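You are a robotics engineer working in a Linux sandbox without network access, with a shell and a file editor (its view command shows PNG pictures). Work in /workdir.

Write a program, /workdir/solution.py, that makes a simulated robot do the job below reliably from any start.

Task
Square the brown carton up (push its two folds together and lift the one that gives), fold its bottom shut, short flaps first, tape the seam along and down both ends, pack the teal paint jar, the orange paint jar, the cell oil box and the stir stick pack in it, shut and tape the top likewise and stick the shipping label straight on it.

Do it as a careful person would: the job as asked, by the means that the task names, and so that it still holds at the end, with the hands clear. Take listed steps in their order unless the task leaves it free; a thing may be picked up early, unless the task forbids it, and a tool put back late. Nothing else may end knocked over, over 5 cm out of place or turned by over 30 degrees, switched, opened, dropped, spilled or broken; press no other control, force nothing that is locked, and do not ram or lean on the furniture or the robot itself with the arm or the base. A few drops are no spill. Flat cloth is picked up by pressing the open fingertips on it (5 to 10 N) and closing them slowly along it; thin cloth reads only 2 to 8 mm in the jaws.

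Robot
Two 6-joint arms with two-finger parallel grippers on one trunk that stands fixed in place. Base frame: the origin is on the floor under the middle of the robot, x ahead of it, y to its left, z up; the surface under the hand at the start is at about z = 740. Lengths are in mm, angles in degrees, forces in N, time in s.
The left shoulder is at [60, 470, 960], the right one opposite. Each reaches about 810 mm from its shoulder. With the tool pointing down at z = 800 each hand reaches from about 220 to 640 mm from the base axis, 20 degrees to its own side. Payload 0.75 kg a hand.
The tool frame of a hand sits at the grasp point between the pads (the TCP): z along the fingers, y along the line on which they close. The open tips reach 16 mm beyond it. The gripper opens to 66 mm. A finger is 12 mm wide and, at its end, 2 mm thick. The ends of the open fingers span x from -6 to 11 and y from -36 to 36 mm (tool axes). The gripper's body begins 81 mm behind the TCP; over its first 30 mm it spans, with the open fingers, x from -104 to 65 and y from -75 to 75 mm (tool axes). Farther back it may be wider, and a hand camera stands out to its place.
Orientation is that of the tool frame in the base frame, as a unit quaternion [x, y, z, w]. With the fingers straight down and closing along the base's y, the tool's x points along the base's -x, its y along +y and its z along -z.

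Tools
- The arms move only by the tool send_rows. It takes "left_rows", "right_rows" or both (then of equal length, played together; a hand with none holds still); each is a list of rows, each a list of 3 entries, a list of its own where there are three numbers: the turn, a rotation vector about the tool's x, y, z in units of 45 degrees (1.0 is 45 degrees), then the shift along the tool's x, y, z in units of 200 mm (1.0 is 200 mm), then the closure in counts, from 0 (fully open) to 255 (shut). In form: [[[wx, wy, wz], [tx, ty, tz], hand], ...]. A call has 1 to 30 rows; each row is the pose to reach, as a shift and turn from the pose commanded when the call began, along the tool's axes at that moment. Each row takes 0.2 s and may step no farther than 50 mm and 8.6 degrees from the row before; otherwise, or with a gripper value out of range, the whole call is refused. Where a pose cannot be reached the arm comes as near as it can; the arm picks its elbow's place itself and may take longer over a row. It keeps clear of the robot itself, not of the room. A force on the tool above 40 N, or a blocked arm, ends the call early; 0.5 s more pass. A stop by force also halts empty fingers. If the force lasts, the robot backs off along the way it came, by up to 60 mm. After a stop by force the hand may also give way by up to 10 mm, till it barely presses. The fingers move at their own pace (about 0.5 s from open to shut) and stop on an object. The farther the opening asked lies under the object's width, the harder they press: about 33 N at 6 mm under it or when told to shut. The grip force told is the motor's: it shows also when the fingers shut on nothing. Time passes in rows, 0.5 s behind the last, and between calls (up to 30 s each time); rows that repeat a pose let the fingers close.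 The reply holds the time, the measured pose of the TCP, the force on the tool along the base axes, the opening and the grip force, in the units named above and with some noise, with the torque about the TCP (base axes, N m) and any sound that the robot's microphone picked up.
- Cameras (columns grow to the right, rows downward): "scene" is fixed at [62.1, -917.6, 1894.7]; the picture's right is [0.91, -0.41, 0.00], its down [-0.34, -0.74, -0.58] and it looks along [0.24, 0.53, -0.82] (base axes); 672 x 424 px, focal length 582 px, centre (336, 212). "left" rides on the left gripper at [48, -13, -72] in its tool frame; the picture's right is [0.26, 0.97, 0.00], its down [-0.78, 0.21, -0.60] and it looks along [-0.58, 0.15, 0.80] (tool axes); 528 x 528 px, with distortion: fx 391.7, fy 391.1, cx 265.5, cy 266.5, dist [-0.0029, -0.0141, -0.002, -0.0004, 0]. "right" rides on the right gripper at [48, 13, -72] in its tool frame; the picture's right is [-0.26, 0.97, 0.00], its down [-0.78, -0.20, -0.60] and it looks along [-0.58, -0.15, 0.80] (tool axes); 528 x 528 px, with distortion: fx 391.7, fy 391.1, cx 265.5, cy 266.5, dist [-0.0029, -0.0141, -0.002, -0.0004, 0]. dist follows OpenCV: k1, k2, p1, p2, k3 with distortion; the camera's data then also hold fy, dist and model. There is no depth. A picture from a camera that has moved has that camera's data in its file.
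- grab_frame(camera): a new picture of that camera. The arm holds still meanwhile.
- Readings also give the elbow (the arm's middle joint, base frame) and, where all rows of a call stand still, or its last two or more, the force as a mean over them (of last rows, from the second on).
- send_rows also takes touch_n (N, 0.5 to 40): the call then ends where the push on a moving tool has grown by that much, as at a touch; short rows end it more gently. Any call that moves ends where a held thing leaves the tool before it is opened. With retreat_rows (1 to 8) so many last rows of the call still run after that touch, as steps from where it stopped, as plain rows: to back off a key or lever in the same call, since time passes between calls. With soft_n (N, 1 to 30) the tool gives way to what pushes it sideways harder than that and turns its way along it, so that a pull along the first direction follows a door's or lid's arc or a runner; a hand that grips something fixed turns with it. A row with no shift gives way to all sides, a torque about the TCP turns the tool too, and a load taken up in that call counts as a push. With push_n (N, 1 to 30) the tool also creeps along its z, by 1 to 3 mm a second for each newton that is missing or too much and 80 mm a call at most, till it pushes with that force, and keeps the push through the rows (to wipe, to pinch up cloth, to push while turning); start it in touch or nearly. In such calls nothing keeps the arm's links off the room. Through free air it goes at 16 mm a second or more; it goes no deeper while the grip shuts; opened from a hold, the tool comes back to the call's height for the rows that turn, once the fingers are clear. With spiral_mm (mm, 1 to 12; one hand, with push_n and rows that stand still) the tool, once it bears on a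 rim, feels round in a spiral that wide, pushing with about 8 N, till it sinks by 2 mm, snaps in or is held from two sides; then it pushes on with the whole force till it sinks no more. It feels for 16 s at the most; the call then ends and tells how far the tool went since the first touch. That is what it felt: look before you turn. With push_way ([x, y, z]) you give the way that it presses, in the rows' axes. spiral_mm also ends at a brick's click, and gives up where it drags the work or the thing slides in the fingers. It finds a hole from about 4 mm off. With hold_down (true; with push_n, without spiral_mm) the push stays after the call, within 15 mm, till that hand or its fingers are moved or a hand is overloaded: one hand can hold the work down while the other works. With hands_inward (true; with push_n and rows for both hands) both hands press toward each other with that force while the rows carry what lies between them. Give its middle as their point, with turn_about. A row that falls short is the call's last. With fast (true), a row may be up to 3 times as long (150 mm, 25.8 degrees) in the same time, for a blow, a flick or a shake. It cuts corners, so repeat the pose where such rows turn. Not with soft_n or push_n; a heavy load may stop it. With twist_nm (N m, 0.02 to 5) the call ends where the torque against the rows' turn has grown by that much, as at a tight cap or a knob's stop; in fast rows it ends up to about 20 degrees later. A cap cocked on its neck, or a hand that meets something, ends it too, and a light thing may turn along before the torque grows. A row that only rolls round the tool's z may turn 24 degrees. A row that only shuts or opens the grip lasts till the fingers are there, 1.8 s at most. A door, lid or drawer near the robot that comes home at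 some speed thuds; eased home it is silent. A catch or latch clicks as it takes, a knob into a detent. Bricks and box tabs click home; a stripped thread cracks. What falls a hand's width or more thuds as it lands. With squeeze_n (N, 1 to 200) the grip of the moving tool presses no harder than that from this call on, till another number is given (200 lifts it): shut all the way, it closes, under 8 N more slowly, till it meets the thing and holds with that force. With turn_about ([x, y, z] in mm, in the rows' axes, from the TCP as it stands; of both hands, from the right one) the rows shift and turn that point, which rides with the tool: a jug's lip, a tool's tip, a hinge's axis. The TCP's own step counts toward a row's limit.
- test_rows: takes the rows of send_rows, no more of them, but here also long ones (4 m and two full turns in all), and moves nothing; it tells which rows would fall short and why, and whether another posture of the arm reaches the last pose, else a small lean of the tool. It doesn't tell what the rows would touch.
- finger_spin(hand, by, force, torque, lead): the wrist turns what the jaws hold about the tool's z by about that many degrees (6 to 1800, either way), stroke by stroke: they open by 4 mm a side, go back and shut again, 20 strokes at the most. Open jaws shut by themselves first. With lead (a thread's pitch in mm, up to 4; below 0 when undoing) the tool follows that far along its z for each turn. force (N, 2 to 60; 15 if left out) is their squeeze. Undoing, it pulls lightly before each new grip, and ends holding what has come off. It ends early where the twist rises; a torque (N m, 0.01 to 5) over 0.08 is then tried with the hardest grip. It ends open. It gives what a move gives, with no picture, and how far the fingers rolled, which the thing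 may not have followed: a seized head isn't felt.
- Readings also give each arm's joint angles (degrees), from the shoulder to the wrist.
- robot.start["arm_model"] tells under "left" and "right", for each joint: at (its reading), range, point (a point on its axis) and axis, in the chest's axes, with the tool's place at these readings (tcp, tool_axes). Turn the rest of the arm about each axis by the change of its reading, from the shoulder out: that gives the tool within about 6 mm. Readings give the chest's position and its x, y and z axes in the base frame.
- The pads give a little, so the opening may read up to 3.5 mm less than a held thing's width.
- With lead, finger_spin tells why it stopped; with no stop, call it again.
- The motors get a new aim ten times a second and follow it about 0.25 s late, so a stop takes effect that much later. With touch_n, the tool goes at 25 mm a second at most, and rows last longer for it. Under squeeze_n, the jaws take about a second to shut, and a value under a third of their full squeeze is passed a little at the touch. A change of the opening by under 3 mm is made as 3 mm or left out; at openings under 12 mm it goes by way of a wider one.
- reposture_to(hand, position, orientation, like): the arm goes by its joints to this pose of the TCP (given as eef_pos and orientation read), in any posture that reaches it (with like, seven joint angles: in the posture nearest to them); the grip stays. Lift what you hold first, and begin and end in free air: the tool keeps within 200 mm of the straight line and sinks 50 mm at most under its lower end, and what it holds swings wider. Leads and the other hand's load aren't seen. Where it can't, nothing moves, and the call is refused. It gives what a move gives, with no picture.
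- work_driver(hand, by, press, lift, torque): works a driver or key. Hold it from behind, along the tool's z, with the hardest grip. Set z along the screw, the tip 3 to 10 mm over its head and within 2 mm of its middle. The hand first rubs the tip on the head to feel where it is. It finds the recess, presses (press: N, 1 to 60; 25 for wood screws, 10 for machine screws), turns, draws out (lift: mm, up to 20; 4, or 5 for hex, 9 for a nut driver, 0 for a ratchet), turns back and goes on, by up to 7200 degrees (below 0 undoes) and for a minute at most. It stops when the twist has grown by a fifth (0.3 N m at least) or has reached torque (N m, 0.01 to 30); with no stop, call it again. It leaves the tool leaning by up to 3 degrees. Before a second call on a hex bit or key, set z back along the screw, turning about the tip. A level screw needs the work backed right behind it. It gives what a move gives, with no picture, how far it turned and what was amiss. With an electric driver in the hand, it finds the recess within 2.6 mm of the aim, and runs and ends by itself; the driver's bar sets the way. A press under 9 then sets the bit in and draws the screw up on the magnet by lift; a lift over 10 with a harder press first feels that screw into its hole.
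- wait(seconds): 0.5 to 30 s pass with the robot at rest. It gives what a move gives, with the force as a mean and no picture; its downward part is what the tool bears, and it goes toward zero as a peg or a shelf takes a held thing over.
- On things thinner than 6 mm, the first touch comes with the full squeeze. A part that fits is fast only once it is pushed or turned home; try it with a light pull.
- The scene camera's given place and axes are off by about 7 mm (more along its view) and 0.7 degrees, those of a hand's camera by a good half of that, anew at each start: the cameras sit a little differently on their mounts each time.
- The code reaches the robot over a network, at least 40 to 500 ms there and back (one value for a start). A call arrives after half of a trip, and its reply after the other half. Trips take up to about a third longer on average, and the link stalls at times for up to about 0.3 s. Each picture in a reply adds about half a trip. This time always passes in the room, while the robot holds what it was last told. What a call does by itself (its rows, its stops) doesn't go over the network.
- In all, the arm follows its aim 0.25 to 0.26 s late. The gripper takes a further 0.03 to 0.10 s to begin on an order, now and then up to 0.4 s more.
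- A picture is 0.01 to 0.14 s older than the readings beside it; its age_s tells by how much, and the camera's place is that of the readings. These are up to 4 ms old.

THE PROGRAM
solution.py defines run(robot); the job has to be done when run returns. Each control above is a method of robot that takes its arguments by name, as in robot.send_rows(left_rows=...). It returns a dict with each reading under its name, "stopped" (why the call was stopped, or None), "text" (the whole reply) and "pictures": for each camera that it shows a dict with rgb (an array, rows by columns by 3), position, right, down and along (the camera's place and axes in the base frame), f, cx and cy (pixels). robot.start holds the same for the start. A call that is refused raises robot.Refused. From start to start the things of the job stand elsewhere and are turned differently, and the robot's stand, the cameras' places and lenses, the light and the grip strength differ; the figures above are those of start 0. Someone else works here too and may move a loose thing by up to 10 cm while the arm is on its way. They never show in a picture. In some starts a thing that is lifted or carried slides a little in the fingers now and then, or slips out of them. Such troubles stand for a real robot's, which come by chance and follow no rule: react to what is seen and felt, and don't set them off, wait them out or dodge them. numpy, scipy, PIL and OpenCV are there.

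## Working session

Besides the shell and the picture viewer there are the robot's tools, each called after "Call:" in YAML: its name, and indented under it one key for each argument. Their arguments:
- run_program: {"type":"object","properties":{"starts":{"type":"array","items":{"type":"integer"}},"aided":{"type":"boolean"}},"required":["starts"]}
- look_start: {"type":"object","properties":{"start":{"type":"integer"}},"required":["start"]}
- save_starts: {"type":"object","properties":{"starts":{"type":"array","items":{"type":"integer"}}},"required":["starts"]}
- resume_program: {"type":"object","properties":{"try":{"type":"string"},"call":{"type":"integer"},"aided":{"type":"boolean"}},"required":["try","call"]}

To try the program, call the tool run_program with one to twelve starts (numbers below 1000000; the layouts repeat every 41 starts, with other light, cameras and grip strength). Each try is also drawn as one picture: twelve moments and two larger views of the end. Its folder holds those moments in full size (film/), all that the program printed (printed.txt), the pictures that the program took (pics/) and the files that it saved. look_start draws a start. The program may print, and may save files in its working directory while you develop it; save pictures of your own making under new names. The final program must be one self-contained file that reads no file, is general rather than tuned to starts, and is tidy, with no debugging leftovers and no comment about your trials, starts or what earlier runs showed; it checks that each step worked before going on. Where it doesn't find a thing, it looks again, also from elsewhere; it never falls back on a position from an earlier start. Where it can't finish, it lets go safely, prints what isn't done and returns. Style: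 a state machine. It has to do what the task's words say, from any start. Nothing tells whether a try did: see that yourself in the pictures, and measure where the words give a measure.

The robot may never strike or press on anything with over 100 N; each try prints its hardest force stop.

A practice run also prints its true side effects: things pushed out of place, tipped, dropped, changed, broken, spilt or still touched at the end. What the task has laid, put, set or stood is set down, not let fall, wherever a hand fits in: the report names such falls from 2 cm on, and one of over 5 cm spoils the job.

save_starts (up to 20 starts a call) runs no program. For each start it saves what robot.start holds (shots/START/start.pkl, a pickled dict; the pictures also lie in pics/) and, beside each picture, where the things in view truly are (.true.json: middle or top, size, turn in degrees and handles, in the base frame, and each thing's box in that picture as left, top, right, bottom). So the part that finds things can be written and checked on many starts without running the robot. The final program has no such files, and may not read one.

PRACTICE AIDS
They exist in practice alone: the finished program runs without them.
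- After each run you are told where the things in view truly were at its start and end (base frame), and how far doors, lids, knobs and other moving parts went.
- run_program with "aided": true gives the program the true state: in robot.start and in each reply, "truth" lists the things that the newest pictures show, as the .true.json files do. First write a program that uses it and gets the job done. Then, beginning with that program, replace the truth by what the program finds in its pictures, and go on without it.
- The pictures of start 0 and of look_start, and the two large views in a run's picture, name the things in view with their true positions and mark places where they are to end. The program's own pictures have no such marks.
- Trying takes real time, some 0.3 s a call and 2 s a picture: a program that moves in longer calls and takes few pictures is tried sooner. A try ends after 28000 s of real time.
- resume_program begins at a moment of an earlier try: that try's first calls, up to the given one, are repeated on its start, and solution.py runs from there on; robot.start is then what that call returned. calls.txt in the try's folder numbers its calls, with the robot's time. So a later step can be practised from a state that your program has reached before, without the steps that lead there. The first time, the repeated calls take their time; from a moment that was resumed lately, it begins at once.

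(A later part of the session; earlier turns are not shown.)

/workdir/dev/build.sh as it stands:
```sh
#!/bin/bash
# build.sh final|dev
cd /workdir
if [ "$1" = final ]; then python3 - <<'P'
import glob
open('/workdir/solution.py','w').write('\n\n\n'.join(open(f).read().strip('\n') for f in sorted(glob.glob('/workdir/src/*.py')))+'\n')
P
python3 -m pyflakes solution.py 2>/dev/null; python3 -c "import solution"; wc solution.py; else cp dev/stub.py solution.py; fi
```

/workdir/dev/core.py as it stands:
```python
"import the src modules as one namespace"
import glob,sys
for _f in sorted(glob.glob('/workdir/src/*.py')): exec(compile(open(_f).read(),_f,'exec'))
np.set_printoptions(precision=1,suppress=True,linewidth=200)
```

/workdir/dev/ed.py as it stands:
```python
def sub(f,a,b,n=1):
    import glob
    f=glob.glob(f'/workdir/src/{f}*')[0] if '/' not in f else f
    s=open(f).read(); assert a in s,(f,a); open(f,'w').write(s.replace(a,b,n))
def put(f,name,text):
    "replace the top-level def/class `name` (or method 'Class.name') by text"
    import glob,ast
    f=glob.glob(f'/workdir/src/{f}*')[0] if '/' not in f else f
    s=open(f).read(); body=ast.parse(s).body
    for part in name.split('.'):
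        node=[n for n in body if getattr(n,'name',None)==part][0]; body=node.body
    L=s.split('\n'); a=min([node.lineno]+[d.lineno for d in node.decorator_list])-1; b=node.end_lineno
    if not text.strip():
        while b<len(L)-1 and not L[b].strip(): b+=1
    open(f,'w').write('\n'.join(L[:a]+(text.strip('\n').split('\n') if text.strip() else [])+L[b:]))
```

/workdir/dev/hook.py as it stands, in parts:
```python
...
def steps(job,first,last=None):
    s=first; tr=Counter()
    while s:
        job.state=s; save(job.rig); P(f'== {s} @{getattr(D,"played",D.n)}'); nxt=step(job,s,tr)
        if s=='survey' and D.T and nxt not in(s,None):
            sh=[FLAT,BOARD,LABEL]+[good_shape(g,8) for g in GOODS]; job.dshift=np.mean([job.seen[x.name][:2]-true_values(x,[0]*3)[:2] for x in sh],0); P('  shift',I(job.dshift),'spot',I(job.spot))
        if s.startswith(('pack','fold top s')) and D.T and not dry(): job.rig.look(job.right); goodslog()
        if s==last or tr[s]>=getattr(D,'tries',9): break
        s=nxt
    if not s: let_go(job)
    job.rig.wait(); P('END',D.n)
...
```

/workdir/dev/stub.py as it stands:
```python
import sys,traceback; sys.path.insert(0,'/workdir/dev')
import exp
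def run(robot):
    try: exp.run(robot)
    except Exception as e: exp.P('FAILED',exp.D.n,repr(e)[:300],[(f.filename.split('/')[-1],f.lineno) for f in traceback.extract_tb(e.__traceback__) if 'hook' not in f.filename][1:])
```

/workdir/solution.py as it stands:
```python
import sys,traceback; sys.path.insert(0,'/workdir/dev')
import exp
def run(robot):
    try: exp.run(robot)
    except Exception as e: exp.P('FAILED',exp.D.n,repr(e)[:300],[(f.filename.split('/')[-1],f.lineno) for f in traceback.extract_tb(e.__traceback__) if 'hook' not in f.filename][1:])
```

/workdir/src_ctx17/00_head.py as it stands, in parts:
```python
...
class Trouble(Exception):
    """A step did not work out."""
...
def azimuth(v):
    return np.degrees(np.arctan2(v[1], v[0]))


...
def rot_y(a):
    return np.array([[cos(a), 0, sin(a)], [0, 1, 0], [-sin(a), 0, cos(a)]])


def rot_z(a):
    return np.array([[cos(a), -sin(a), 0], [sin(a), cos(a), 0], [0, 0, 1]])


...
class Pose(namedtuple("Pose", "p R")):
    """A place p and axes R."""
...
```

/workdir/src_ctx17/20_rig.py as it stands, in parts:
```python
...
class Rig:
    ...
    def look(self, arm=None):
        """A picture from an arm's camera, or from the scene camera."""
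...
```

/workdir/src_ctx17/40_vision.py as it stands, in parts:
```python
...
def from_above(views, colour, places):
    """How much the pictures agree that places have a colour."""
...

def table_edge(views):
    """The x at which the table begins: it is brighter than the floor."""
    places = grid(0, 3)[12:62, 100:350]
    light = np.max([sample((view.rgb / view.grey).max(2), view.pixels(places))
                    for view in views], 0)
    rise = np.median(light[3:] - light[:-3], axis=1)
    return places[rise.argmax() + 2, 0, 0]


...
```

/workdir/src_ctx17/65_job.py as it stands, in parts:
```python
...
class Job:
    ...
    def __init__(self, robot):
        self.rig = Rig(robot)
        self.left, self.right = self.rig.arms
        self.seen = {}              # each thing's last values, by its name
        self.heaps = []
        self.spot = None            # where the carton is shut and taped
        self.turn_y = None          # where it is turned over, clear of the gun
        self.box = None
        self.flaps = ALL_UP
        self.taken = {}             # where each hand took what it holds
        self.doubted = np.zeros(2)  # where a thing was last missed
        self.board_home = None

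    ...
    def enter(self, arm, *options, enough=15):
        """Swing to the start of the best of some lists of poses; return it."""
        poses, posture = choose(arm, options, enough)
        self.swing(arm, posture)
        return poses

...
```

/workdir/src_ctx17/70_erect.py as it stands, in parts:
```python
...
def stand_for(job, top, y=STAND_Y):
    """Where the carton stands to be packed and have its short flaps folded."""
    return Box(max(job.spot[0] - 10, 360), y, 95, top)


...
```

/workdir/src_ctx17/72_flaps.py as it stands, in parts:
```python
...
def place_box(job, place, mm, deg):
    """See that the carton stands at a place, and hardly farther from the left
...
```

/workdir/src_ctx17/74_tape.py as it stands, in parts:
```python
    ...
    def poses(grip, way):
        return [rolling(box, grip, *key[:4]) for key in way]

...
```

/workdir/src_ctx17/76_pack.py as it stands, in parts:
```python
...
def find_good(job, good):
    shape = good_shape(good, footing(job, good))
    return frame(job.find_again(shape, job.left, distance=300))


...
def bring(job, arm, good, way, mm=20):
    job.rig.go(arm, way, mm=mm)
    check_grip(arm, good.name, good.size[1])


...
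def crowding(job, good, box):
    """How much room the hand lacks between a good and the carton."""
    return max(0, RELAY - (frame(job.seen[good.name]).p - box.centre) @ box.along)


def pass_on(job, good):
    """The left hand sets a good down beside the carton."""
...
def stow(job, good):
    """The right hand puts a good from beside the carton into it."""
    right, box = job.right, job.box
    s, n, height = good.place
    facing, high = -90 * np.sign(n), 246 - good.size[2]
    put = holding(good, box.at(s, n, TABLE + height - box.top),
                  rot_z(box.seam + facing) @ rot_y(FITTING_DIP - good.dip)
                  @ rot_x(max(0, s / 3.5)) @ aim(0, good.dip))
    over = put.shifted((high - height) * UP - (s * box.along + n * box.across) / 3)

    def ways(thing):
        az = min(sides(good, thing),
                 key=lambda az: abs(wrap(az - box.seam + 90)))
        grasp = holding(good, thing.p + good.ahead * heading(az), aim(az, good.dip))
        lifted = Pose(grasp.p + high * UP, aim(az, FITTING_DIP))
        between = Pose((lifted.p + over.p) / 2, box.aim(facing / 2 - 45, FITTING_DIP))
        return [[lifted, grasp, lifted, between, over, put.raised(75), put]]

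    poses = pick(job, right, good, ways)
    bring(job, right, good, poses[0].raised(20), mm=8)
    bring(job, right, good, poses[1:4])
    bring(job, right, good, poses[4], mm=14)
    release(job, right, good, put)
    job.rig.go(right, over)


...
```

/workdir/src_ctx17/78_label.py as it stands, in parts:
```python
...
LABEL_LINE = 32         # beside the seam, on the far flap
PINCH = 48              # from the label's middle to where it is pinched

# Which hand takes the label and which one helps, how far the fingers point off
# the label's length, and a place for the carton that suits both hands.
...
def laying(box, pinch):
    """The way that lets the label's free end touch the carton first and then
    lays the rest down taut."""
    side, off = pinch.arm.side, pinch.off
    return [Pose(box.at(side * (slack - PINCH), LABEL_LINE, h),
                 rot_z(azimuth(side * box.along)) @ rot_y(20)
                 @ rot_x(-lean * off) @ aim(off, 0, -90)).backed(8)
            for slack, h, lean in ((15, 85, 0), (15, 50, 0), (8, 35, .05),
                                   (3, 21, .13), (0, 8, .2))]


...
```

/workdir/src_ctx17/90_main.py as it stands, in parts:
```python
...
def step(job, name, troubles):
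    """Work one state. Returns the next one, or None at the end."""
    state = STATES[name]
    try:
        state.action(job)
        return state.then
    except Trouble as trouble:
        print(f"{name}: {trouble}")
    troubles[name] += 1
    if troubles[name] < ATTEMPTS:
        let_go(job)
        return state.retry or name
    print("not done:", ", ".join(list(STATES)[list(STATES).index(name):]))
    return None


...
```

View /workdir/dev/a.png

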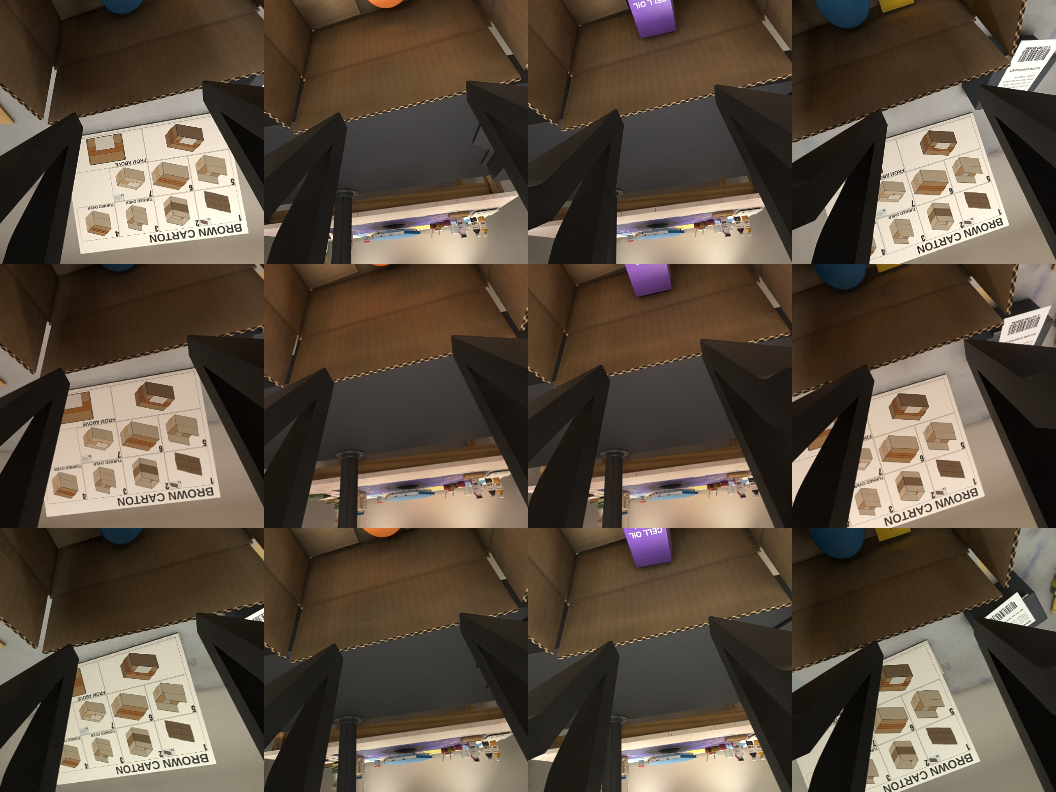

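```bash
cd /workdir/dev && python3 - <<'E'
from ed import *
sub('78','PINCH = 48              # from the label\'s middle to where it is pinched\n','PINCH = 48              # from the label\'s middle to where it is pinched\nTWIST = -2.7            # the turn that the slanted pinch gives it\n')
sub('78','rot_z(azimuth(side * box.along)) @ rot_y(20)','rot_z(azimuth(side * box.along) - TWIST) @ rot_y(20)')
put('76','pack','''
def shows_in_box(job, good):
    """Look down into the open carton for a good's colour."""
    right, box = job.right, job.box
    right.grip = OPEN
    job.enter(right, *[[Pose(box.at(-20, -10, 170), box.aim(-75, dip))]
                       for dip in (108, 100)])
    floor = box.at(*np.mgrid[-100:101:4, -72:73:4][..., None], -60)
    return from_above([job.rig.look(right)], good.colour, floor).mean() > -1


def pack(job, good):
    if good not in job.packed:
        find_good(job, good)
        stand = stand_for(job, ON_BOTTOM)
        x, y, top = stand.at(-crowding(job, good, stand), 0, 0)
        place_box(job, Box(x, y, stand.seam, top), 18, 12)
        pass_on(job, good)
        stow(job, good)
    if not shows_in_box(job, good):
        job.packed.remove(good)
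        raise Trouble(f"the {good.name} is not in the carton")
''')
sub('76','    bring(job, right, good, poses[1:4])\n','    bring(job, right, good, poses[1:4])\n    job.packed.add(good)\n')
sub('65','        self.doubted =','        self.packed = set()         # the goods that have reached the carton\n        self.doubted =')
sub('40','\n\n\n\ndef table_edge','\n\n\ndef table_edge')
sub('90','    except Trouble as trouble:','    except (Trouble, ValueError, cv2.error) as trouble:')
E
sed -i "s/if s.startswith(('pack','fold top s')) and D.T and not dry(): job.rig.look(job.right); goodslog()/if s.startswith('pack') and D.T and not dry(): goodslog()/" hook.py
cd /workdir/dev && time python3 dry2.py 2>&1 | cut -c1-200
```

```text
0 x357 c633 p184  
1 x350 c599 p177  
2 x350 c631 p184  
3 x411 c633 p184  
4 x402 c630 p184 squeeze49:rgun=16 roll_over68:rgun=16 
5 x357 c620 p183  
6 x350 c590 p176 open_cart105:rgun=19 squeeze49:rgun=10 roll_over68:rgun=10 roll_over69:rgun=12 
7 x350 c582 p173  
8 x350 c597 p177 roll_over68:rgun=20 
9 x357 c641 p187  
10 x360 c616 p185 open_cart105:rgun=12 squeeze49:rgun=8 roll_over68:rgun=9 roll_over69:rgun=11 
11 x357 c599 p177  
12 x354 c621 p181  
13 x402 c633 p184 squeeze49:rgun=8 roll_over68:rgun=9 roll_over69:rgun=14 
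14 x350 c605 p177 roll_over68:rgun=20 roll_over69:lgoods=2 
15 x350 c624 p186 open_cart105:rgun=6 press_fol54:rgun=19 
16 x350 c607 p180 roll_over68:rgun=20 
17 x354 c636 p187 roll_over68:rgun=17 roll_over69:lgoods=3 
18 x402 c617 p180  
19 x351 c615 p180  
20 x411 c659 p188 roll_over69:lgoods=4 
21 x360 c590 p176  
22 x381 c601 p179 squeeze49:rgun=9 roll_over68:rgun=9 
23 x354 c607 p180  
24 x357 c647 p190  
25 x360 c641 p187 squeeze49:rgun=8 roll_over68:rgun=9 
26 x360 c615 p180  
27 x354 c649 p188  
28 x405 c608 p182 open_cart105:rgun=17 press_fol54:rgun=20 roll_over68:rgun=20 
29 x411 c606 p177  
30 x415 c639 p187 open_cart105:rgun=8 roll_over68:rgun=15 
31 x369 c669 p192  
32 x354 c634 p189 open_cart105:rgun=6 press_fol54:rgun=19 squeeze49:rgun=11 roll_over68:rgun=11 roll_over69:rgun=10 
33 x350 c635 p186  
34 x351 c689 p198  
35 x369 c590 p176  
36 x354 c607 p183 open_cart105:rgun=11 squeeze49:rgun=8 roll_over68:rgun=9 roll_over69:rgun=12 
37 x369 c590 p176  
38 x402 c641 p188 squeeze49:rgun=14 roll_over68:rgun=15 
39 x363 c592 p176  
40 x369 c607 p180  
real	2m26.072s
user	4m43.116s
sys	0m0.084s
```

```bash
cd /workdir && cat dev/exp.py && dev/build.sh dev
```

```text
from hook import *
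FIRST=None; LAST=None
def run(robot):
    j=begin(robot); D.top=True; D.tries=5
    steps(j,FIRST or getattr(j,'state','calibrate'),LAST)
```

Call:
run_program:
  starts: [162,163,164,165,166,167,168,169,170,171,172,173]
  aided: true

```text
start 162: the program ran to its end; ended at 1951 s after 918 calls; force stops 0; side effects: none; picture: runs/142_start162/film.png
truly, at the start (base frame, mm): brown carton middle [376.0, -233.0, 742.0], turned -74.0 degrees; teal paint jar middle [433.0, 134.0, 769.0], turned -161.0 degrees; brown carton inside top [333.0, -245.0, 818.0], turned -74.0 degrees; orange paint jar middle [339.0, 101.0, 769.0], turned -161.0 degrees; cell oil box middle [414.0, 234.0, 766.0], turned -161.0 degrees; stir stick pack middle [317.0, 200.0, 761.0], turned -161.0 degrees; shipping label middle [584.0, -3.0, 815.0], turned -53.0 degrees; brown carton left wall middle [368.0, -204.0, 748.0], turned to 2.0 degrees (shut 90.0, open 0.0); brown carton left bottom flap middle [286.0, -227.0, 748.0], turned to 0.0 degrees (shut 90.0, open 0.0); brown carton front bottom flap middle [290.0, -257.0, 742.0], turned to 0.0 degrees (shut 90.0, open 0.0); brown carton left top flap middle [449.0, -181.0, 748.0], turned to 0.0 degrees (shut 90.0, open 0.0); brown carton front top flap middle [461.0, -209.0, 742.0], turned to 0.0 degrees (shut 90.0, open 0.0); brown carton back wall middle [416.0, -377.0, 751.0], turned to 178.0 degrees (shut 90.0, open 0.0); brown carton back bottom flap middle [331.0, -401.0, 751.0], turned to 0.0 degrees (shut 90.0, open 0.0); order board middle [368.0, 170.0, 744.0], turned -161.0 degrees; brown carton back top flap middle [502.0, -353.0, 751.0], turned to 0.0 degrees (shut 90.0, open 0.0)
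truly, at the end (base frame, mm): shipping label middle [369.0, -260.0, 845.0], turned 48.0 degrees; brown carton right top flap middle [396.0, -330.0, 835.0], turned to 95.9 degrees (shut 90.0, open 0.0); brown carton back top flap middle [320.0, -313.0, 843.0], turned to 90.6 degrees (shut 90.0, open 0.0); brown carton front top flap middle [371.0, -255.0, 843.0], turned to 90.7 degrees (shut 90.0, open 0.0); brown carton right wall middle [425.0, -356.0, 792.0], turned to 89.7 degrees (shut 90.0, open 0.0); brown carton back wall middle [294.0, -341.0, 792.0], turned to 90.3 degrees (shut 90.0, open 0.0); red tape gun middle [433.0, -613.0, 777.0], turned 7.0 degrees; tape gun board middle [425.0, -625.0, 744.0], turned -85.0 degrees
truly, parts that move: brown carton left wall turns from 90 (shut) to 0 (open) degrees: 2 at the start, 2 to 135 on the way, 89.7 at the end; brown carton left bottom flap turns from 90 (shut) to 0 (open) degrees: 0 at the start, 0 to 161.3 on the way, 89.7 at the end; brown carton front bottom flap turns from 90 (shut) to 0 (open) degrees: 0 at the start, -2.1 to 90.8 on the way, 90 at the end; brown carton left top flap turns from 90 (shut) to 0 (open) degrees: 0 at the start, 0 to 163.8 on the way, 96.5 at the end; brown carton front top flap turns from 90 (shut) to 0 (open) degrees: 0 at the start, -1.8 to 90.8 on the way, 90.7 at the end; brown carton back wall turns from 90 (shut) to 0 (open) degrees: 178 at the start, 45 to 178 on the way, 90.3 at the end; brown carton back bottom flap turns from 90 (shut) to 0 (open) degrees: 0 at the start, -17.7 to 90.8 on the way, 90 at the end; brown carton back top flap turns from 90 (shut) to 0 (open) degrees: 0 at the start, -1 to 90.7 on the way, 90.6 at the end

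start 163: the program ran to its end; ended at 1617 s after 942 calls; force stops 0; side effects: none; picture: runs/142_start163/film.png
truly, at the start (base frame, mm): brown carton middle [348.0, -165.0, 742.0], turned -70.0 degrees; teal paint jar middle [427.0, 43.0, 769.0], turned 176.0 degrees; brown carton inside top [306.0, -180.0, 818.0], turned -70.0 degrees; orange paint jar middle [327.0, 51.0, 769.0], turned 176.0 degrees; cell oil box middle [449.0, 142.0, 766.0], turned 176.0 degrees; stir stick pack middle [347.0, 150.0, 761.0], turned 176.0 degrees; shipping label middle [562.0, 59.0, 815.0], turned -100.0 degrees; brown carton back wall middle [399.0, -305.0, 751.0], turned to 178.0 degrees (shut 90.0, open 0.0); brown carton left wall middle [337.0, -136.0, 748.0], turned to 2.0 degrees (shut 90.0, open 0.0); brown carton back bottom flap middle [316.0, -336.0, 751.0], turned to 0.0 degrees (shut 90.0, open 0.0); brown carton front bottom flap middle [264.0, -195.0, 742.0], turned to 0.0 degrees (shut 90.0, open 0.0); brown carton left bottom flap middle [258.0, -165.0, 748.0], turned to 0.0 degrees (shut 90.0, open 0.0); brown carton right wall middle [409.0, -334.0, 744.0], turned to 2.0 degrees (shut 90.0, open 0.0); brown carton back top flap middle [483.0, -275.0, 751.0], turned to 0.0 degrees (shut 90.0, open 0.0); brown carton left top flap middle [417.0, -107.0, 748.0], turned to 0.0 degrees (shut 90.0, open 0.0); brown carton front top flap middle [431.0, -134.0, 742.0], turned to 0.0 degrees (shut 90.0, open 0.0)
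truly, at the end (base frame, mm): brown carton middle [405.0, -100.0, 792.0], turned -39.0 degrees; shipping label middle [379.0, -136.0, 845.0], turned -129.0 degrees; red tape gun middle [455.0, -549.0, 777.0], turned 8.0 degrees; brown carton back top flap middle [336.0, -193.0, 843.0], turned to 90.3 degrees (shut 90.0, open 0.0); tape gun board middle [451.0, -560.0, 744.0], turned -85.0 degrees; brown carton right wall middle [442.0, -229.0, 792.0], turned to 88.0 degrees (shut 90.0, open 0.0); brown carton back wall middle [312.0, -223.0, 792.0], turned to 92.0 degrees (shut 90.0, open 0.0); rumpled yellow t-shirt middle [607.0, 333.0, 776.0], its own corners (two of the hem, then the upper outer ends) [[607.0, 413.0, 742.0], [618.0, 341.0, 742.0], [514.0, 286.0, 741.0], [690.0, 388.0, 741.0]], the middle of its top edge [594.0, 251.0, 745.0], 19% lying open; brown carton front top flap middle [381.0, -130.0, 843.0], turned to 90.3 degrees (shut 90.0, open 0.0)
truly, parts that move: brown carton back wall turns from 90 (shut) to 0 (open) degrees: 178 at the start, 45 to 178 on the way, 92 at the end; brown carton left wall turns from 90 (shut) to 0 (open) degrees: 2 at the start, 2 to 135 on the way, 88 at the end; brown carton back bottom flap turns from 90 (shut) to 0 (open) degrees: 0 at the start, -17.1 to 90.5 on the way, 90 at the end; brown carton front bottom flap turns from 90 (shut) to 0 (open) degrees: 0 at the start, -2.1 to 90.4 on the way, 90 at the end; brown carton left bottom flap turns from 90 (shut) to 0 (open) degrees: 0 at the start, 0 to 158.6 on the way, 89.7 at the end; brown carton right wall turns from 90 (shut) to 0 (open) degrees: 2 at the start, 2 to 135 on the way, 88 at the end; brown carton back top flap turns from 90 (shut) to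 0 (open) degrees: 0 at the start, -1.1 to 90.4 on the way, 90.3 at the end; brown carton left top flap turns from 90 (shut) to 0 (open) degrees: 0 at the start, 0 to 160 on the way, 90.4 at the end

start 164: the program ran to its end; ended at 1749 s after 951 calls; force stops 0; side effects: none; picture: runs/142_start164/film.png
truly, at the start (base frame, mm): brown carton middle [357.0, -263.0, 742.0], turned -83.0 degrees; teal paint jar middle [441.0, 78.0, 769.0], turned -94.0 degrees; brown carton inside top [313.0, -268.0, 818.0], turned -83.0 degrees; orange paint jar middle [434.0, -21.0, 769.0], turned -94.0 degrees; cell oil box middle [343.0, 101.0, 766.0], turned -94.0 degrees; stir stick pack middle [335.0, -2.0, 761.0], turned -94.0 degrees; shipping label middle [558.0, -1.0, 815.0], turned -111.0 degrees; order board middle [382.0, 33.0, 744.0], turned -94.0 degrees; label feeder middle [583.0, -10.0, 777.0], turned -111.0 degrees; brown carton left wall middle [354.0, -233.0, 748.0], turned to 2.0 degrees (shut 90.0, open 0.0); brown carton back wall middle [376.0, -412.0, 751.0], turned to 178.0 degrees (shut 90.0, open 0.0); brown carton left bottom flap middle [269.0, -243.0, 748.0], turned to 0.0 degrees (shut 90.0, open 0.0); brown carton front bottom flap middle [269.0, -274.0, 742.0], turned to 0.0 degrees (shut 90.0, open 0.0); brown carton back bottom flap middle [288.0, -423.0, 751.0], turned to 0.0 degrees (shut 90.0, open 0.0); brown carton left top flap middle [438.0, -223.0, 748.0], turned to 0.0 degrees (shut 90.0, open 0.0); brown carton front top flap middle [446.0, -252.0, 742.0], turned to 0.0 degrees (shut 90.0, open 0.0)
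truly, at the end (base frame, mm): brown carton middle [406.0, -162.0, 792.0], turned -38.0 degrees; shipping label middle [383.0, -198.0, 845.0], turned -128.0 degrees; brown carton back top flap middle [339.0, -256.0, 843.0], turned to 90.4 degrees (shut 90.0, open 0.0); brown carton right top flap middle [414.0, -268.0, 836.0], turned to 95.3 degrees (shut 90.0, open 0.0); brown carton back wall middle [315.0, -286.0, 792.0], turned to 91.9 degrees (shut 90.0, open 0.0); brown carton right wall middle [445.0, -290.0, 792.0], turned to 88.1 degrees (shut 90.0, open 0.0); brown carton front top flap middle [383.0, -192.0, 843.0], turned to 90.4 degrees (shut 90.0, open 0.0); brown carton left top flap middle [307.0, -181.0, 838.0], turned to 91.6 degrees (shut 90.0, open 0.0); red tape gun middle [482.0, -675.0, 777.0], turned -5.0 degrees; tape gun board middle [464.0, -681.0, 744.0], turned -98.0 degrees
truly, parts that move: brown carton left wall turns from 90 (shut) to 0 (open) degrees: 2 at the start, 2 to 135 on the way, 88.1 at the end; brown carton back wall turns from 90 (shut) to 0 (open) degrees: 178 at the start, 45 to 178 on the way, 91.9 at the end; brown carton left bottom flap turns from 90 (shut) to 0 (open) degrees: 0 at the start, 0 to 157.1 on the way, 89.7 at the end; brown carton front bottom flap turns from 90 (shut) to 0 (open) degrees: 0 at the start, -2.1 to 90.4 on the way, 90 at the end; brown carton back bottom flap turns from 90 (shut) to 0 (open) degrees: 0 at the start, -16.1 to 90.6 on the way, 90 at the end; brown carton left top flap turns from 90 (shut) to 0 (open) degrees: 0 at the start, 0 to 162.2 on the way, 91.6 at the end; brown carton front top flap turns from 90 (shut) to 0 (open) degrees: 0 at the start, -1.7 to 90.5 on the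 way, 90.4 at the end; brown carton right wall turns from 90 (shut) to 0 (open) degrees: 2 at the start, 2 to 135 on the way, 88.1 at the end

start 165: the program ran to its end; ended at 2023 s after 956 calls; force stops 0; side effects: none; picture: runs/142_start165/film.png
truly, at the start (base frame, mm): brown carton middle [378.0, -191.0, 742.0], turned -88.0 degrees; teal paint jar middle [322.0, 142.0, 769.0], turned 5.0 degrees; brown carton inside top [334.0, -193.0, 818.0], turned -88.0 degrees; orange paint jar middle [421.0, 152.0, 769.0], turned 5.0 degrees; cell oil box middle [316.0, 41.0, 766.0], turned 5.0 degrees; stir stick pack middle [419.0, 51.0, 761.0], turned 5.0 degrees; shipping label middle [580.0, 50.0, 815.0], turned -115.0 degrees; brown carton left top flap middle [462.0, -159.0, 748.0], turned to 0.0 degrees (shut 90.0, open 0.0); brown carton front top flap middle [467.0, -189.0, 742.0], turned to 0.0 degrees (shut 90.0, open 0.0); brown carton left wall middle [377.0, -161.0, 748.0], turned to 2.0 degrees (shut 90.0, open 0.0); brown carton back top flap middle [472.0, -338.0, 751.0], turned to 0.0 degrees (shut 90.0, open 0.0); brown carton back wall middle [383.0, -341.0, 751.0], turned to 178.0 degrees (shut 90.0, open 0.0); brown carton left bottom flap middle [293.0, -164.0, 748.0], turned to 0.0 degrees (shut 90.0, open 0.0); brown carton front bottom flap middle [290.0, -194.0, 742.0], turned to 0.0 degrees (shut 90.0, open 0.0); brown carton back bottom flap middle [294.0, -344.0, 751.0], turned to 0.0 degrees (shut 90.0, open 0.0); order board middle [377.0, 92.0, 744.0], turned 5.0 degrees
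truly, at the end (base frame, mm): brown carton middle [403.0, -99.0, 792.0], turned -38.0 degrees; shipping label middle [376.0, -132.0, 845.0], turned -127.0 degrees; brown carton back top flap middle [336.0, -193.0, 843.0], turned to 90.4 degrees (shut 90.0, open 0.0); brown carton right wall middle [442.0, -226.0, 792.0], turned to 88.2 degrees (shut 90.0, open 0.0); brown carton back wall middle [312.0, -223.0, 792.0], turned to 91.8 degrees (shut 90.0, open 0.0); red tape gun middle [476.0, -646.0, 777.0], turned -3.0 degrees; brown carton front top flap middle [380.0, -129.0, 843.0], turned to 90.4 degrees (shut 90.0, open 0.0); tape gun board middle [470.0, -657.0, 744.0], turned -96.0 degrees
truly, parts that move: brown carton left top flap turns from 90 (shut) to 0 (open) degrees: 0 at the start, 0 to 158.1 on the way, 92.9 at the end; brown carton front top flap turns from 90 (shut) to 0 (open) degrees: 0 at the start, -1.6 to 90.5 on the way, 90.4 at the end; brown carton left wall turns from 90 (shut) to 0 (open) degrees: 2 at the start, 2 to 135 on the way, 88.2 at the end; brown carton back top flap turns from 90 (shut) to 0 (open) degrees: 0 at the start, -1.5 to 90.5 on the way, 90.4 at the end; brown carton back wall turns from 90 (shut) to 0 (open) degrees: 178 at the start, 45 to 178 on the way, 91.8 at the end; brown carton left bottom flap turns from 90 (shut) to 0 (open) degrees: 0 at the start, 0 to 159 on the way, 89.7 at the end; brown carton front bottom flap turns from 90 (shut) to 0 (open) degrees: 0 at the start, -2.1 to 90.5 on the way, 90 at the end; brown carton back bottom flap turns from 90 (shut) to 0 (open) degrees: 0 at the start, -18.6 to 90.6 on the way, 90 at the end

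start 166: the program ran to its end; ended at 2150 s after 1016 calls; force stops 0; side effects: none; picture: runs/142_start166/film.png
truly, at the start (base frame, mm): brown carton middle [387.0, -225.0, 742.0], turned -72.0 degrees; teal paint jar middle [300.0, 44.0, 769.0], turned 67.0 degrees; brown carton inside top [345.0, -238.0, 818.0], turned -72.0 degrees; orange paint jar middle [339.0, 136.0, 769.0], turned 67.0 degrees; cell oil box middle [386.0, -9.0, 766.0], turned 67.0 degrees; stir stick pack middle [426.0, 85.0, 761.0], turned 67.0 degrees; shipping label middle [581.0, -27.0, 815.0], turned -116.0 degrees; order board middle [370.0, 68.0, 744.0], turned 67.0 degrees; brown carton left wall middle [378.0, -196.0, 748.0], turned to 2.0 degrees (shut 90.0, open 0.0); brown carton left bottom flap middle [297.0, -222.0, 748.0], turned to 0.0 degrees (shut 90.0, open 0.0); brown carton front bottom flap middle [303.0, -252.0, 742.0], turned to 0.0 degrees (shut 90.0, open 0.0); brown carton left top flap middle [459.0, -170.0, 748.0], turned to 0.0 degrees (shut 90.0, open 0.0); brown carton front top flap middle [472.0, -197.0, 742.0], turned to 0.0 degrees (shut 90.0, open 0.0); brown carton back wall middle [433.0, -367.0, 751.0], turned to 178.0 degrees (shut 90.0, open 0.0); brown carton back bottom flap middle [349.0, -395.0, 751.0], turned to 0.0 degrees (shut 90.0, open 0.0); brown carton back top flap middle [518.0, -340.0, 751.0], turned to 0.0 degrees (shut 90.0, open 0.0)
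truly, at the end (base frame, mm): brown carton middle [410.0, -152.0, 792.0], turned -38.0 degrees; shipping label middle [381.0, -187.0, 845.0], turned -130.0 degrees; brown carton right top flap middle [416.0, -256.0, 836.0], turned to 94.7 degrees (shut 90.0, open 0.0); brown carton back top flap middle [339.0, -243.0, 843.0], turned to 90.6 degrees (shut 90.0, open 0.0); brown carton back wall middle [315.0, -273.0, 792.0], turned to 90.6 degrees (shut 90.0, open 0.0); brown carton right wall middle [446.0, -279.0, 792.0], turned to 89.4 degrees (shut 90.0, open 0.0); brown carton front top flap middle [386.0, -182.0, 843.0], turned to 90.6 degrees (shut 90.0, open 0.0); brown carton left top flap middle [309.0, -170.0, 835.0], turned to 95.9 degrees (shut 90.0, open 0.0); red tape gun middle [457.0, -708.0, 777.0], turned 2.0 degrees
truly, parts that move: brown carton left wall turns from 90 (shut) to 0 (open) degrees: 2 at the start, 2 to 135 on the way, 89.4 at the end; brown carton left bottom flap turns from 90 (shut) to 0 (open) degrees: 0 at the start, 0 to 161 on the way, 89.7 at the end; brown carton front bottom flap turns from 90 (shut) to 0 (open) degrees: 0 at the start, -2.1 to 90.7 on the way, 90 at the end; brown carton left top flap turns from 90 (shut) to 0 (open) degrees: 0 at the start, 0 to 163.6 on the way, 95.9 at the end; brown carton front top flap turns from 90 (shut) to 0 (open) degrees: 0 at the start, -1.6 to 90.8 on the way, 90.6 at the end; brown carton back wall turns from 90 (shut) to 0 (open) degrees: 178 at the start, 45 to 178 on the way, 90.6 at the end; brown carton back bottom flap turns from 90 (shut) to 0 (open) degrees: 0 at the start, -19.6 to 90.7 on the way, 90 at the end; brown carton back top flap turns from 90 (shut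) to 0 (open) degrees: 0 at the start, -0.6 to 90.7 on the way, 90.6 at the end

start 167: the program ran to its end; ended at 1620 s after 959 calls; force stops 0; side effects: none; picture: runs/142_start167/film.png
truly, at the start (base frame, mm): brown carton middle [421.0, -201.0, 742.0], turned -100.0 degrees; teal paint jar middle [379.0, 29.0, 769.0], turned 82.0 degrees; brown carton inside top [377.0, -193.0, 818.0], turned -100.0 degrees; orange paint jar middle [392.0, 128.0, 769.0], turned 82.0 degrees; cell oil box middle [476.0, 0.0, 766.0], turned 82.0 degrees; stir stick pack middle [490.0, 102.0, 761.0], turned 82.0 degrees; shipping label middle [611.0, 68.0, 815.0], turned -93.0 degrees; brown carton left bottom flap middle [343.0, -156.0, 748.0], turned to 0.0 degrees (shut 90.0, open 0.0); brown carton front bottom flap middle [334.0, -185.0, 742.0], turned to 0.0 degrees (shut 90.0, open 0.0); brown carton left wall middle [426.0, -171.0, 748.0], turned to 2.0 degrees (shut 90.0, open 0.0); order board middle [440.0, 71.0, 744.0], turned 82.0 degrees; brown carton back bottom flap middle [307.0, -332.0, 751.0], turned to 0.0 degrees (shut 90.0, open 0.0); brown carton left top flap middle [510.0, -187.0, 748.0], turned to 0.0 degrees (shut 90.0, open 0.0); brown carton back wall middle [394.0, -348.0, 751.0], turned to 178.0 degrees (shut 90.0, open 0.0); brown carton right bottom flap middle [305.0, -363.0, 744.0], turned to -0.0 degrees (shut 90.0, open 0.0); brown carton front top flap middle [508.0, -217.0, 742.0], turned to 0.0 degrees (shut 90.0, open 0.0)
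truly, at the end (base frame, mm): brown carton middle [461.0, -134.0, 792.0], turned -42.0 degrees; shipping label middle [434.0, -167.0, 845.0], turned -131.0 degrees; brown carton back top flap middle [387.0, -222.0, 843.0], turned to 90.3 degrees (shut 90.0, open 0.0); brown carton right top flap middle [462.0, -239.0, 839.0], turned to 90.0 degrees (shut 90.0, open 0.0); brown carton back wall middle [362.0, -251.0, 792.0], turned to 91.6 degrees (shut 90.0, open 0.0); red tape gun middle [494.0, -603.0, 777.0], turned -5.0 degrees; brown carton right wall middle [491.0, -264.0, 792.0], turned to 88.4 degrees (shut 90.0, open 0.0); tape gun board middle [481.0, -614.0, 744.0], turned -98.0 degrees; brown carton front top flap middle [436.0, -162.0, 843.0], turned to 90.3 degrees (shut 90.0, open 0.0); brown carton left top flap middle [361.0, -146.0, 839.0], turned to 90.1 degrees (shut 90.0, open 0.0)
truly, parts that move: brown carton left bottom flap turns from 90 (shut) to 0 (open) degrees: 0 at the start, 0 to 158.8 on the way, 89.7 at the end; brown carton front bottom flap turns from 90 (shut) to 0 (open) degrees: 0 at the start, -2.5 to 90.4 on the way, 90 at the end; brown carton left wall turns from 90 (shut) to 0 (open) degrees: 2 at the start, 2 to 135 on the way, 88.4 at the end; brown carton back bottom flap turns from 90 (shut) to 0 (open) degrees: 0 at the start, -18.1 to 90.4 on the way, 90 at the end; brown carton left top flap turns from 90 (shut) to 0 (open) degrees: 0 at the start, 0 to 161.7 on the way, 90.1 at the end; brown carton back wall turns from 90 (shut) to 0 (open) degrees: 178 at the start, 45 to 178 on the way, 91.6 at the end; brown carton right bottom flap turns from 90 (shut) to 0 (open) degrees: -0 at the start, -0 to 163.6 on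 the way, 89.7 at the end; brown carton front top flap turns from 90 (shut) to 0 (open) degrees: 0 at the start, -2 to 90.3 on the way, 90.3 at the end

start 168: the program ran to its end; ended at 1711 s after 995 calls; force stops 0; side effects: none; picture: runs/142_start168/film.png
truly, at the start (base frame, mm): brown carton middle [414.0, -203.0, 742.0], turned -97.0 degrees; teal paint jar middle [340.0, 51.0, 769.0], turned 71.0 degrees; brown carton inside top [369.0, -197.0, 818.0], turned -97.0 degrees; orange paint jar middle [373.0, 145.0, 769.0], turned 71.0 degrees; cell oil box middle [429.0, 4.0, 766.0], turned 71.0 degrees; stir stick pack middle [463.0, 101.0, 761.0], turned 71.0 degrees; shipping label middle [606.0, 105.0, 815.0], turned -91.0 degrees; brown carton back top flap middle [483.0, -362.0, 751.0], turned to 0.0 degrees (shut 90.0, open 0.0); brown carton back wall middle [395.0, -351.0, 751.0], turned to 178.0 degrees (shut 90.0, open 0.0); brown carton front top flap middle [502.0, -214.0, 742.0], turned to 0.0 degrees (shut 90.0, open 0.0); brown carton left top flap middle [502.0, -183.0, 748.0], turned to 0.0 degrees (shut 90.0, open 0.0); brown carton right top flap middle [476.0, -392.0, 744.0], turned to -0.0 degrees (shut 90.0, open 0.0); brown carton left wall middle [417.0, -173.0, 748.0], turned to 2.0 degrees (shut 90.0, open 0.0); brown carton right wall middle [391.0, -382.0, 744.0], turned to 2.0 degrees (shut 90.0, open 0.0); brown carton back bottom flap middle [307.0, -340.0, 751.0], turned to 0.0 degrees (shut 90.0, open 0.0); order board middle [408.0, 80.0, 744.0], turned 71.0 degrees
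truly, at the end (base frame, mm): brown carton middle [463.0, -137.0, 792.0], turned -39.0 degrees; shipping label middle [435.0, -171.0, 845.0], turned -129.0 degrees; brown carton back top flap middle [390.0, -227.0, 843.0], turned to 90.4 degrees (shut 90.0, open 0.0); brown carton right top flap middle [468.0, -240.0, 838.0], turned to 92.1 degrees (shut 90.0, open 0.0); red tape gun middle [493.0, -563.0, 777.0], turned 19.0 degrees; brown carton back wall middle [366.0, -257.0, 792.0], turned to 90.2 degrees (shut 90.0, open 0.0); brown carton right wall middle [497.0, -265.0, 792.0], turned to 89.8 degrees (shut 90.0, open 0.0); tape gun board middle [487.0, -574.0, 744.0], turned -74.0 degrees; brown carton front top flap middle [439.0, -167.0, 843.0], turned to 90.4 degrees (shut 90.0, open 0.0); brown carton left top flap middle [361.0, -154.0, 838.0], turned to 91.7 degrees (shut 90.0, open 0.0)
truly, parts that move: brown carton back top flap turns from 90 (shut) to 0 (open) degrees: 0 at the start, -1.1 to 90.5 on the way, 90.4 at the end; brown carton back wall turns from 90 (shut) to 0 (open) degrees: 178 at the start, 45 to 178 on the way, 90.2 at the end; brown carton front top flap turns from 90 (shut) to 0 (open) degrees: 0 at the start, -1.7 to 90.5 on the way, 90.4 at the end; brown carton left top flap turns from 90 (shut) to 0 (open) degrees: 0 at the start, 0 to 160.8 on the way, 91.7 at the end; brown carton right top flap turns from 90 (shut) to 0 (open) degrees: -0 at the start, -0 to 164.5 on the way, 92.1 at the end; brown carton left wall turns from 90 (shut) to 0 (open) degrees: 2 at the start, 2 to 135 on the way, 89.8 at the end; brown carton right wall turns from 90 (shut) to 0 (open) degrees: 2 at the start, 2 to 135 on the way, 89.8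 at the end; brown carton back bottom flap turns from 90 (shut) to 0 (open) degrees: 0 at the start, -16.6 to 90.5 on the way, 90 at the end

start 169: the program ran to its end; ended at 1749 s after 950 calls; force stops 0; side effects: none; picture: runs/142_start169/film.png
truly, at the start (base frame, mm): brown carton middle [457.0, -317.0, 742.0], turned -59.0 degrees; teal paint jar middle [445.0, 121.0, 769.0], turned -96.0 degrees; brown carton inside top [419.0, -340.0, 818.0], turned -59.0 degrees; orange paint jar middle [434.0, 21.0, 769.0], turned -96.0 degrees; cell oil box middle [347.0, 146.0, 766.0], turned -96.0 degrees; stir stick pack middle [336.0, 44.0, 761.0], turned -96.0 degrees; shipping label middle [564.0, -69.0, 815.0], turned -80.0 degrees; brown carton left bottom flap middle [369.0, -335.0, 748.0], turned to 0.0 degrees (shut 90.0, open 0.0); brown carton front bottom flap middle [381.0, -362.0, 742.0], turned to 0.0 degrees (shut 90.0, open 0.0); order board middle [385.0, 77.0, 744.0], turned -96.0 degrees; brown carton back bottom flap middle [458.0, -491.0, 751.0], turned to 0.0 degrees (shut 90.0, open 0.0); brown carton left wall middle [441.0, -291.0, 748.0], turned to 2.0 degrees (shut 90.0, open 0.0); brown carton back wall middle [534.0, -445.0, 751.0], turned to 178.0 degrees (shut 90.0, open 0.0); brown carton left top flap middle [514.0, -247.0, 748.0], turned to 0.0 degrees (shut 90.0, open 0.0); brown carton front top flap middle [533.0, -271.0, 742.0], turned to 0.0 degrees (shut 90.0, open 0.0); brown carton back top flap middle [610.0, -399.0, 751.0], turned to 0.0 degrees (shut 90.0, open 0.0)
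truly, at the end (base frame, mm): brown carton middle [404.0, -221.0, 792.0], turned -43.0 degrees; shipping label middle [373.0, -253.0, 845.0], turned 47.0 degrees; brown carton back top flap middle [325.0, -305.0, 843.0], turned to 90.5 degrees (shut 90.0, open 0.0); brown carton front top flap middle [378.0, -248.0, 843.0], turned to 90.5 degrees (shut 90.0, open 0.0); brown carton left top flap middle [301.0, -230.0, 837.0], turned to 93.5 degrees (shut 90.0, open 0.0); brown carton left wall middle [273.0, -204.0, 792.0], turned to 89.9 degrees (shut 90.0, open 0.0)
truly, parts that move: brown carton left bottom flap turns from 90 (shut) to 0 (open) degrees: 0 at the start, 0 to 164.7 on the way, 89.7 at the end; brown carton front bottom flap turns from 90 (shut) to 0 (open) degrees: 0 at the start, -2.3 to 90.6 on the way, 90 at the end; brown carton back bottom flap turns from 90 (shut) to 0 (open) degrees: 0 at the start, -18.1 to 90.6 on the way, 90 at the end; brown carton left wall turns from 90 (shut) to 0 (open) degrees: 2 at the start, 2 to 135 on the way, 89.9 at the end; brown carton back wall turns from 90 (shut) to 0 (open) degrees: 178 at the start, 45 to 178 on the way, 90.1 at the end; brown carton left top flap turns from 90 (shut) to 0 (open) degrees: 0 at the start, 0 to 163.7 on the way, 93.5 at the end; brown carton front top flap turns from 90 (shut) to 0 (open) degrees: 0 at the start, -1.6 to 90.6 on the way, 90.5 at the end; brown carton back top flap turns from 90 (shut) to 0 (open) degrees: 0 at the start, -1.3 to 90.6 on the way, 90.5 at the end

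start 170: the program ran to its end; ended at 1716 s after 947 calls; force stops 0; side effects: none; picture: runs/142_start170/film.png
truly, at the start (base frame, mm): brown carton middle [370.0, -148.0, 742.0], turned -75.0 degrees; teal paint jar middle [424.0, 224.0, 769.0], turned -90.0 degrees; brown carton inside top [327.0, -159.0, 818.0], turned -75.0 degrees; orange paint jar middle [424.0, 124.0, 769.0], turned -90.0 degrees; cell oil box middle [324.0, 239.0, 766.0], turned -90.0 degrees; stir stick pack middle [324.0, 136.0, 761.0], turned -90.0 degrees; shipping label middle [546.0, 136.0, 815.0], turned -82.0 degrees; brown carton left bottom flap middle [280.0, -140.0, 748.0], turned to 0.0 degrees (shut 90.0, open 0.0); brown carton left wall middle [362.0, -118.0, 748.0], turned to 2.0 degrees (shut 90.0, open 0.0); brown carton front bottom flap middle [284.0, -170.0, 742.0], turned to 0.0 degrees (shut 90.0, open 0.0); brown carton left top flap middle [444.0, -97.0, 748.0], turned to 0.0 degrees (shut 90.0, open 0.0); brown carton front top flap middle [456.0, -125.0, 742.0], turned to 0.0 degrees (shut 90.0, open 0.0); order board middle [369.0, 174.0, 744.0], turned -90.0 degrees; brown carton back bottom flap middle [322.0, -315.0, 751.0], turned to 0.0 degrees (shut 90.0, open 0.0); brown carton back wall middle [408.0, -293.0, 751.0], turned to 178.0 degrees (shut 90.0, open 0.0); brown carton right bottom flap middle [333.0, -343.0, 744.0], turned to -0.0 degrees (shut 90.0, open 0.0)
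truly, at the end (base frame, mm): brown carton middle [407.0, -103.0, 792.0], turned -39.0 degrees; shipping label middle [378.0, -137.0, 845.0], turned -129.0 degrees; red tape gun middle [458.0, -503.0, 777.0], turned 16.0 degrees; tape gun board middle [439.0, -517.0, 744.0], turned -77.0 degrees; brown carton right top flap middle [413.0, -207.0, 836.0], turned to 94.6 degrees (shut 90.0, open 0.0); brown carton back top flap middle [336.0, -194.0, 843.0], turned to 90.5 degrees (shut 90.0, open 0.0); brown carton right wall middle [443.0, -231.0, 792.0], turned to 88.9 degrees (shut 90.0, open 0.0); brown carton back wall middle [312.0, -224.0, 792.0], turned to 91.1 degrees (shut 90.0, open 0.0); brown carton front top flap middle [383.0, -132.0, 843.0], turned to 90.5 degrees (shut 90.0, open 0.0); rumpled yellow t-shirt middle [607.0, 333.0, 776.0], its own corners (two of the hem, then the upper outer ends) [[607.0, 413.0, 742.0], [618.0, 340.0, 742.0], [515.0, 286.0, 741.0], [690.0, 388.0, 741.0]], the middle of its top edge [594.0, 251.0, 745.0], 19% lying open
truly, parts that move: brown carton left bottom flap turns from 90 (shut) to 0 (open) degrees: 0 at the start, 0 to 158.3 on the way, 89.7 at the end; brown carton left wall turns from 90 (shut) to 0 (open) degrees: 2 at the start, 2 to 135 on the way, 88.9 at the end; brown carton front bottom flap turns from 90 (shut) to 0 (open) degrees: 0 at the start, -3.5 to 90.7 on the way, 90 at the end; brown carton left top flap turns from 90 (shut) to 0 (open) degrees: 0 at the start, 0 to 156.5 on the way, 92.9 at the end; brown carton front top flap turns from 90 (shut) to 0 (open) degrees: 0 at the start, -1.4 to 90.6 on the way, 90.5 at the end; brown carton back bottom flap turns from 90 (shut) to 0 (open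) degrees: 0 at the start, -15.9 to 90.7 on the way, 90 at the end; brown carton back wall turns from 90 (shut) to 0 (open) degrees: 178 at the start, 45 to 178 on the way, 91.1 at the end; brown carton right bottom flap turns from 90 (shut) to 0 (open) degrees: -0 at the start, -0 to 168.5 on the way, 89.7 at the end

start 171: the program ran to its end; ended at 1632 s after 888 calls; force stops 0; side effects: none; picture: runs/142_start171/film.png
truly, at the start (base frame, mm): brown carton middle [393.0, -88.0, 742.0], turned -87.0 degrees; teal paint jar middle [440.0, 258.0, 769.0], turned -91.0 degrees; brown carton inside top [349.0, -90.0, 818.0], turned -87.0 degrees; orange paint jar middle [438.0, 158.0, 769.0], turned -91.0 degrees; cell oil box middle [341.0, 275.0, 766.0], turned -91.0 degrees; stir stick pack middle [339.0, 172.0, 761.0], turned -91.0 degrees; shipping label middle [576.0, 122.0, 815.0], turned -91.0 degrees; order board middle [384.0, 209.0, 744.0], turned -91.0 degrees; brown carton left bottom flap middle [307.0, -62.0, 748.0], turned to 0.0 degrees (shut 90.0, open 0.0); brown carton front bottom flap middle [305.0, -92.0, 742.0], turned to 0.0 degrees (shut 90.0, open 0.0); brown carton left wall middle [392.0, -58.0, 748.0], turned to 2.0 degrees (shut 90.0, open 0.0); brown carton back bottom flap middle [312.0, -242.0, 751.0], turned to 0.0 degrees (shut 90.0, open 0.0); brown carton left top flap middle [477.0, -53.0, 748.0], turned to 0.0 degrees (shut 90.0, open 0.0); brown carton front top flap middle [482.0, -83.0, 742.0], turned to 0.0 degrees (shut 90.0, open 0.0); label feeder middle [602.0, 121.0, 777.0], turned -91.0 degrees; brown carton back wall middle [401.0, -238.0, 751.0], turned to 178.0 degrees (shut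 90.0, open 0.0)
truly, at the end (base frame, mm): brown carton middle [404.0, -103.0, 792.0], turned -39.0 degrees; red tape gun middle [461.0, -584.0, 777.0], turned -10.0 degrees; brown carton right top flap middle [411.0, -209.0, 838.0], turned to 91.0 degrees (shut 90.0, open 0.0); brown carton back top flap middle [337.0, -197.0, 843.0], turned to 90.3 degrees (shut 90.0, open 0.0); tape gun board middle [452.0, -590.0, 744.0], turned -104.0 degrees; brown carton back wall middle [313.0, -227.0, 792.0], turned to 92.3 degrees (shut 90.0, open 0.0); brown carton right wall middle [442.0, -232.0, 792.0], turned to 87.7 degrees (shut 90.0, open 0.0); brown carton front top flap middle [380.0, -133.0, 843.0], turned to 90.4 degrees (shut 90.0, open 0.0)
truly, parts that move: brown carton left bottom flap turns from 90 (shut) to 0 (open) degrees: 0 at the start, 0 to 161.9 on the way, 89.7 at the end; brown carton front bottom flap turns from 90 (shut) to 0 (open) degrees: 0 at the start, -2.1 to 90.4 on the way, 90 at the end; brown carton left wall turns from 90 (shut) to 0 (open) degrees: 2 at the start, 2 to 135 on the way, 87.7 at the end; brown carton back bottom flap turns from 90 (shut) to 0 (open) degrees: 0 at the start, -16.4 to 90.5 on the way, 90 at the end; brown carton left top flap turns from 90 (shut) to 0 (open) degrees: 0 at the start, 0 to 164.2 on the way, 93.1 at the end; brown carton front top flap turns from 90 (shut) to 0 (open) degrees: 0 at the start, -2.2 to 90.5 on the way, 90.4 at the end; brown carton back wall turns from 90 (shut) to 0 (open) degrees: 178 at the start, 45 to 178 on the way, 92.3 at the end; brown carton right bottom flap turns from 90 (shut) to 0 (open) degrees: -0 at the start, -0 to 168.4 on the way, 89.7 at the end

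start 172: the program ran to its end; ended at 1655 s after 928 calls; force stops 0; side effects: none; picture: runs/142_start172/film.png
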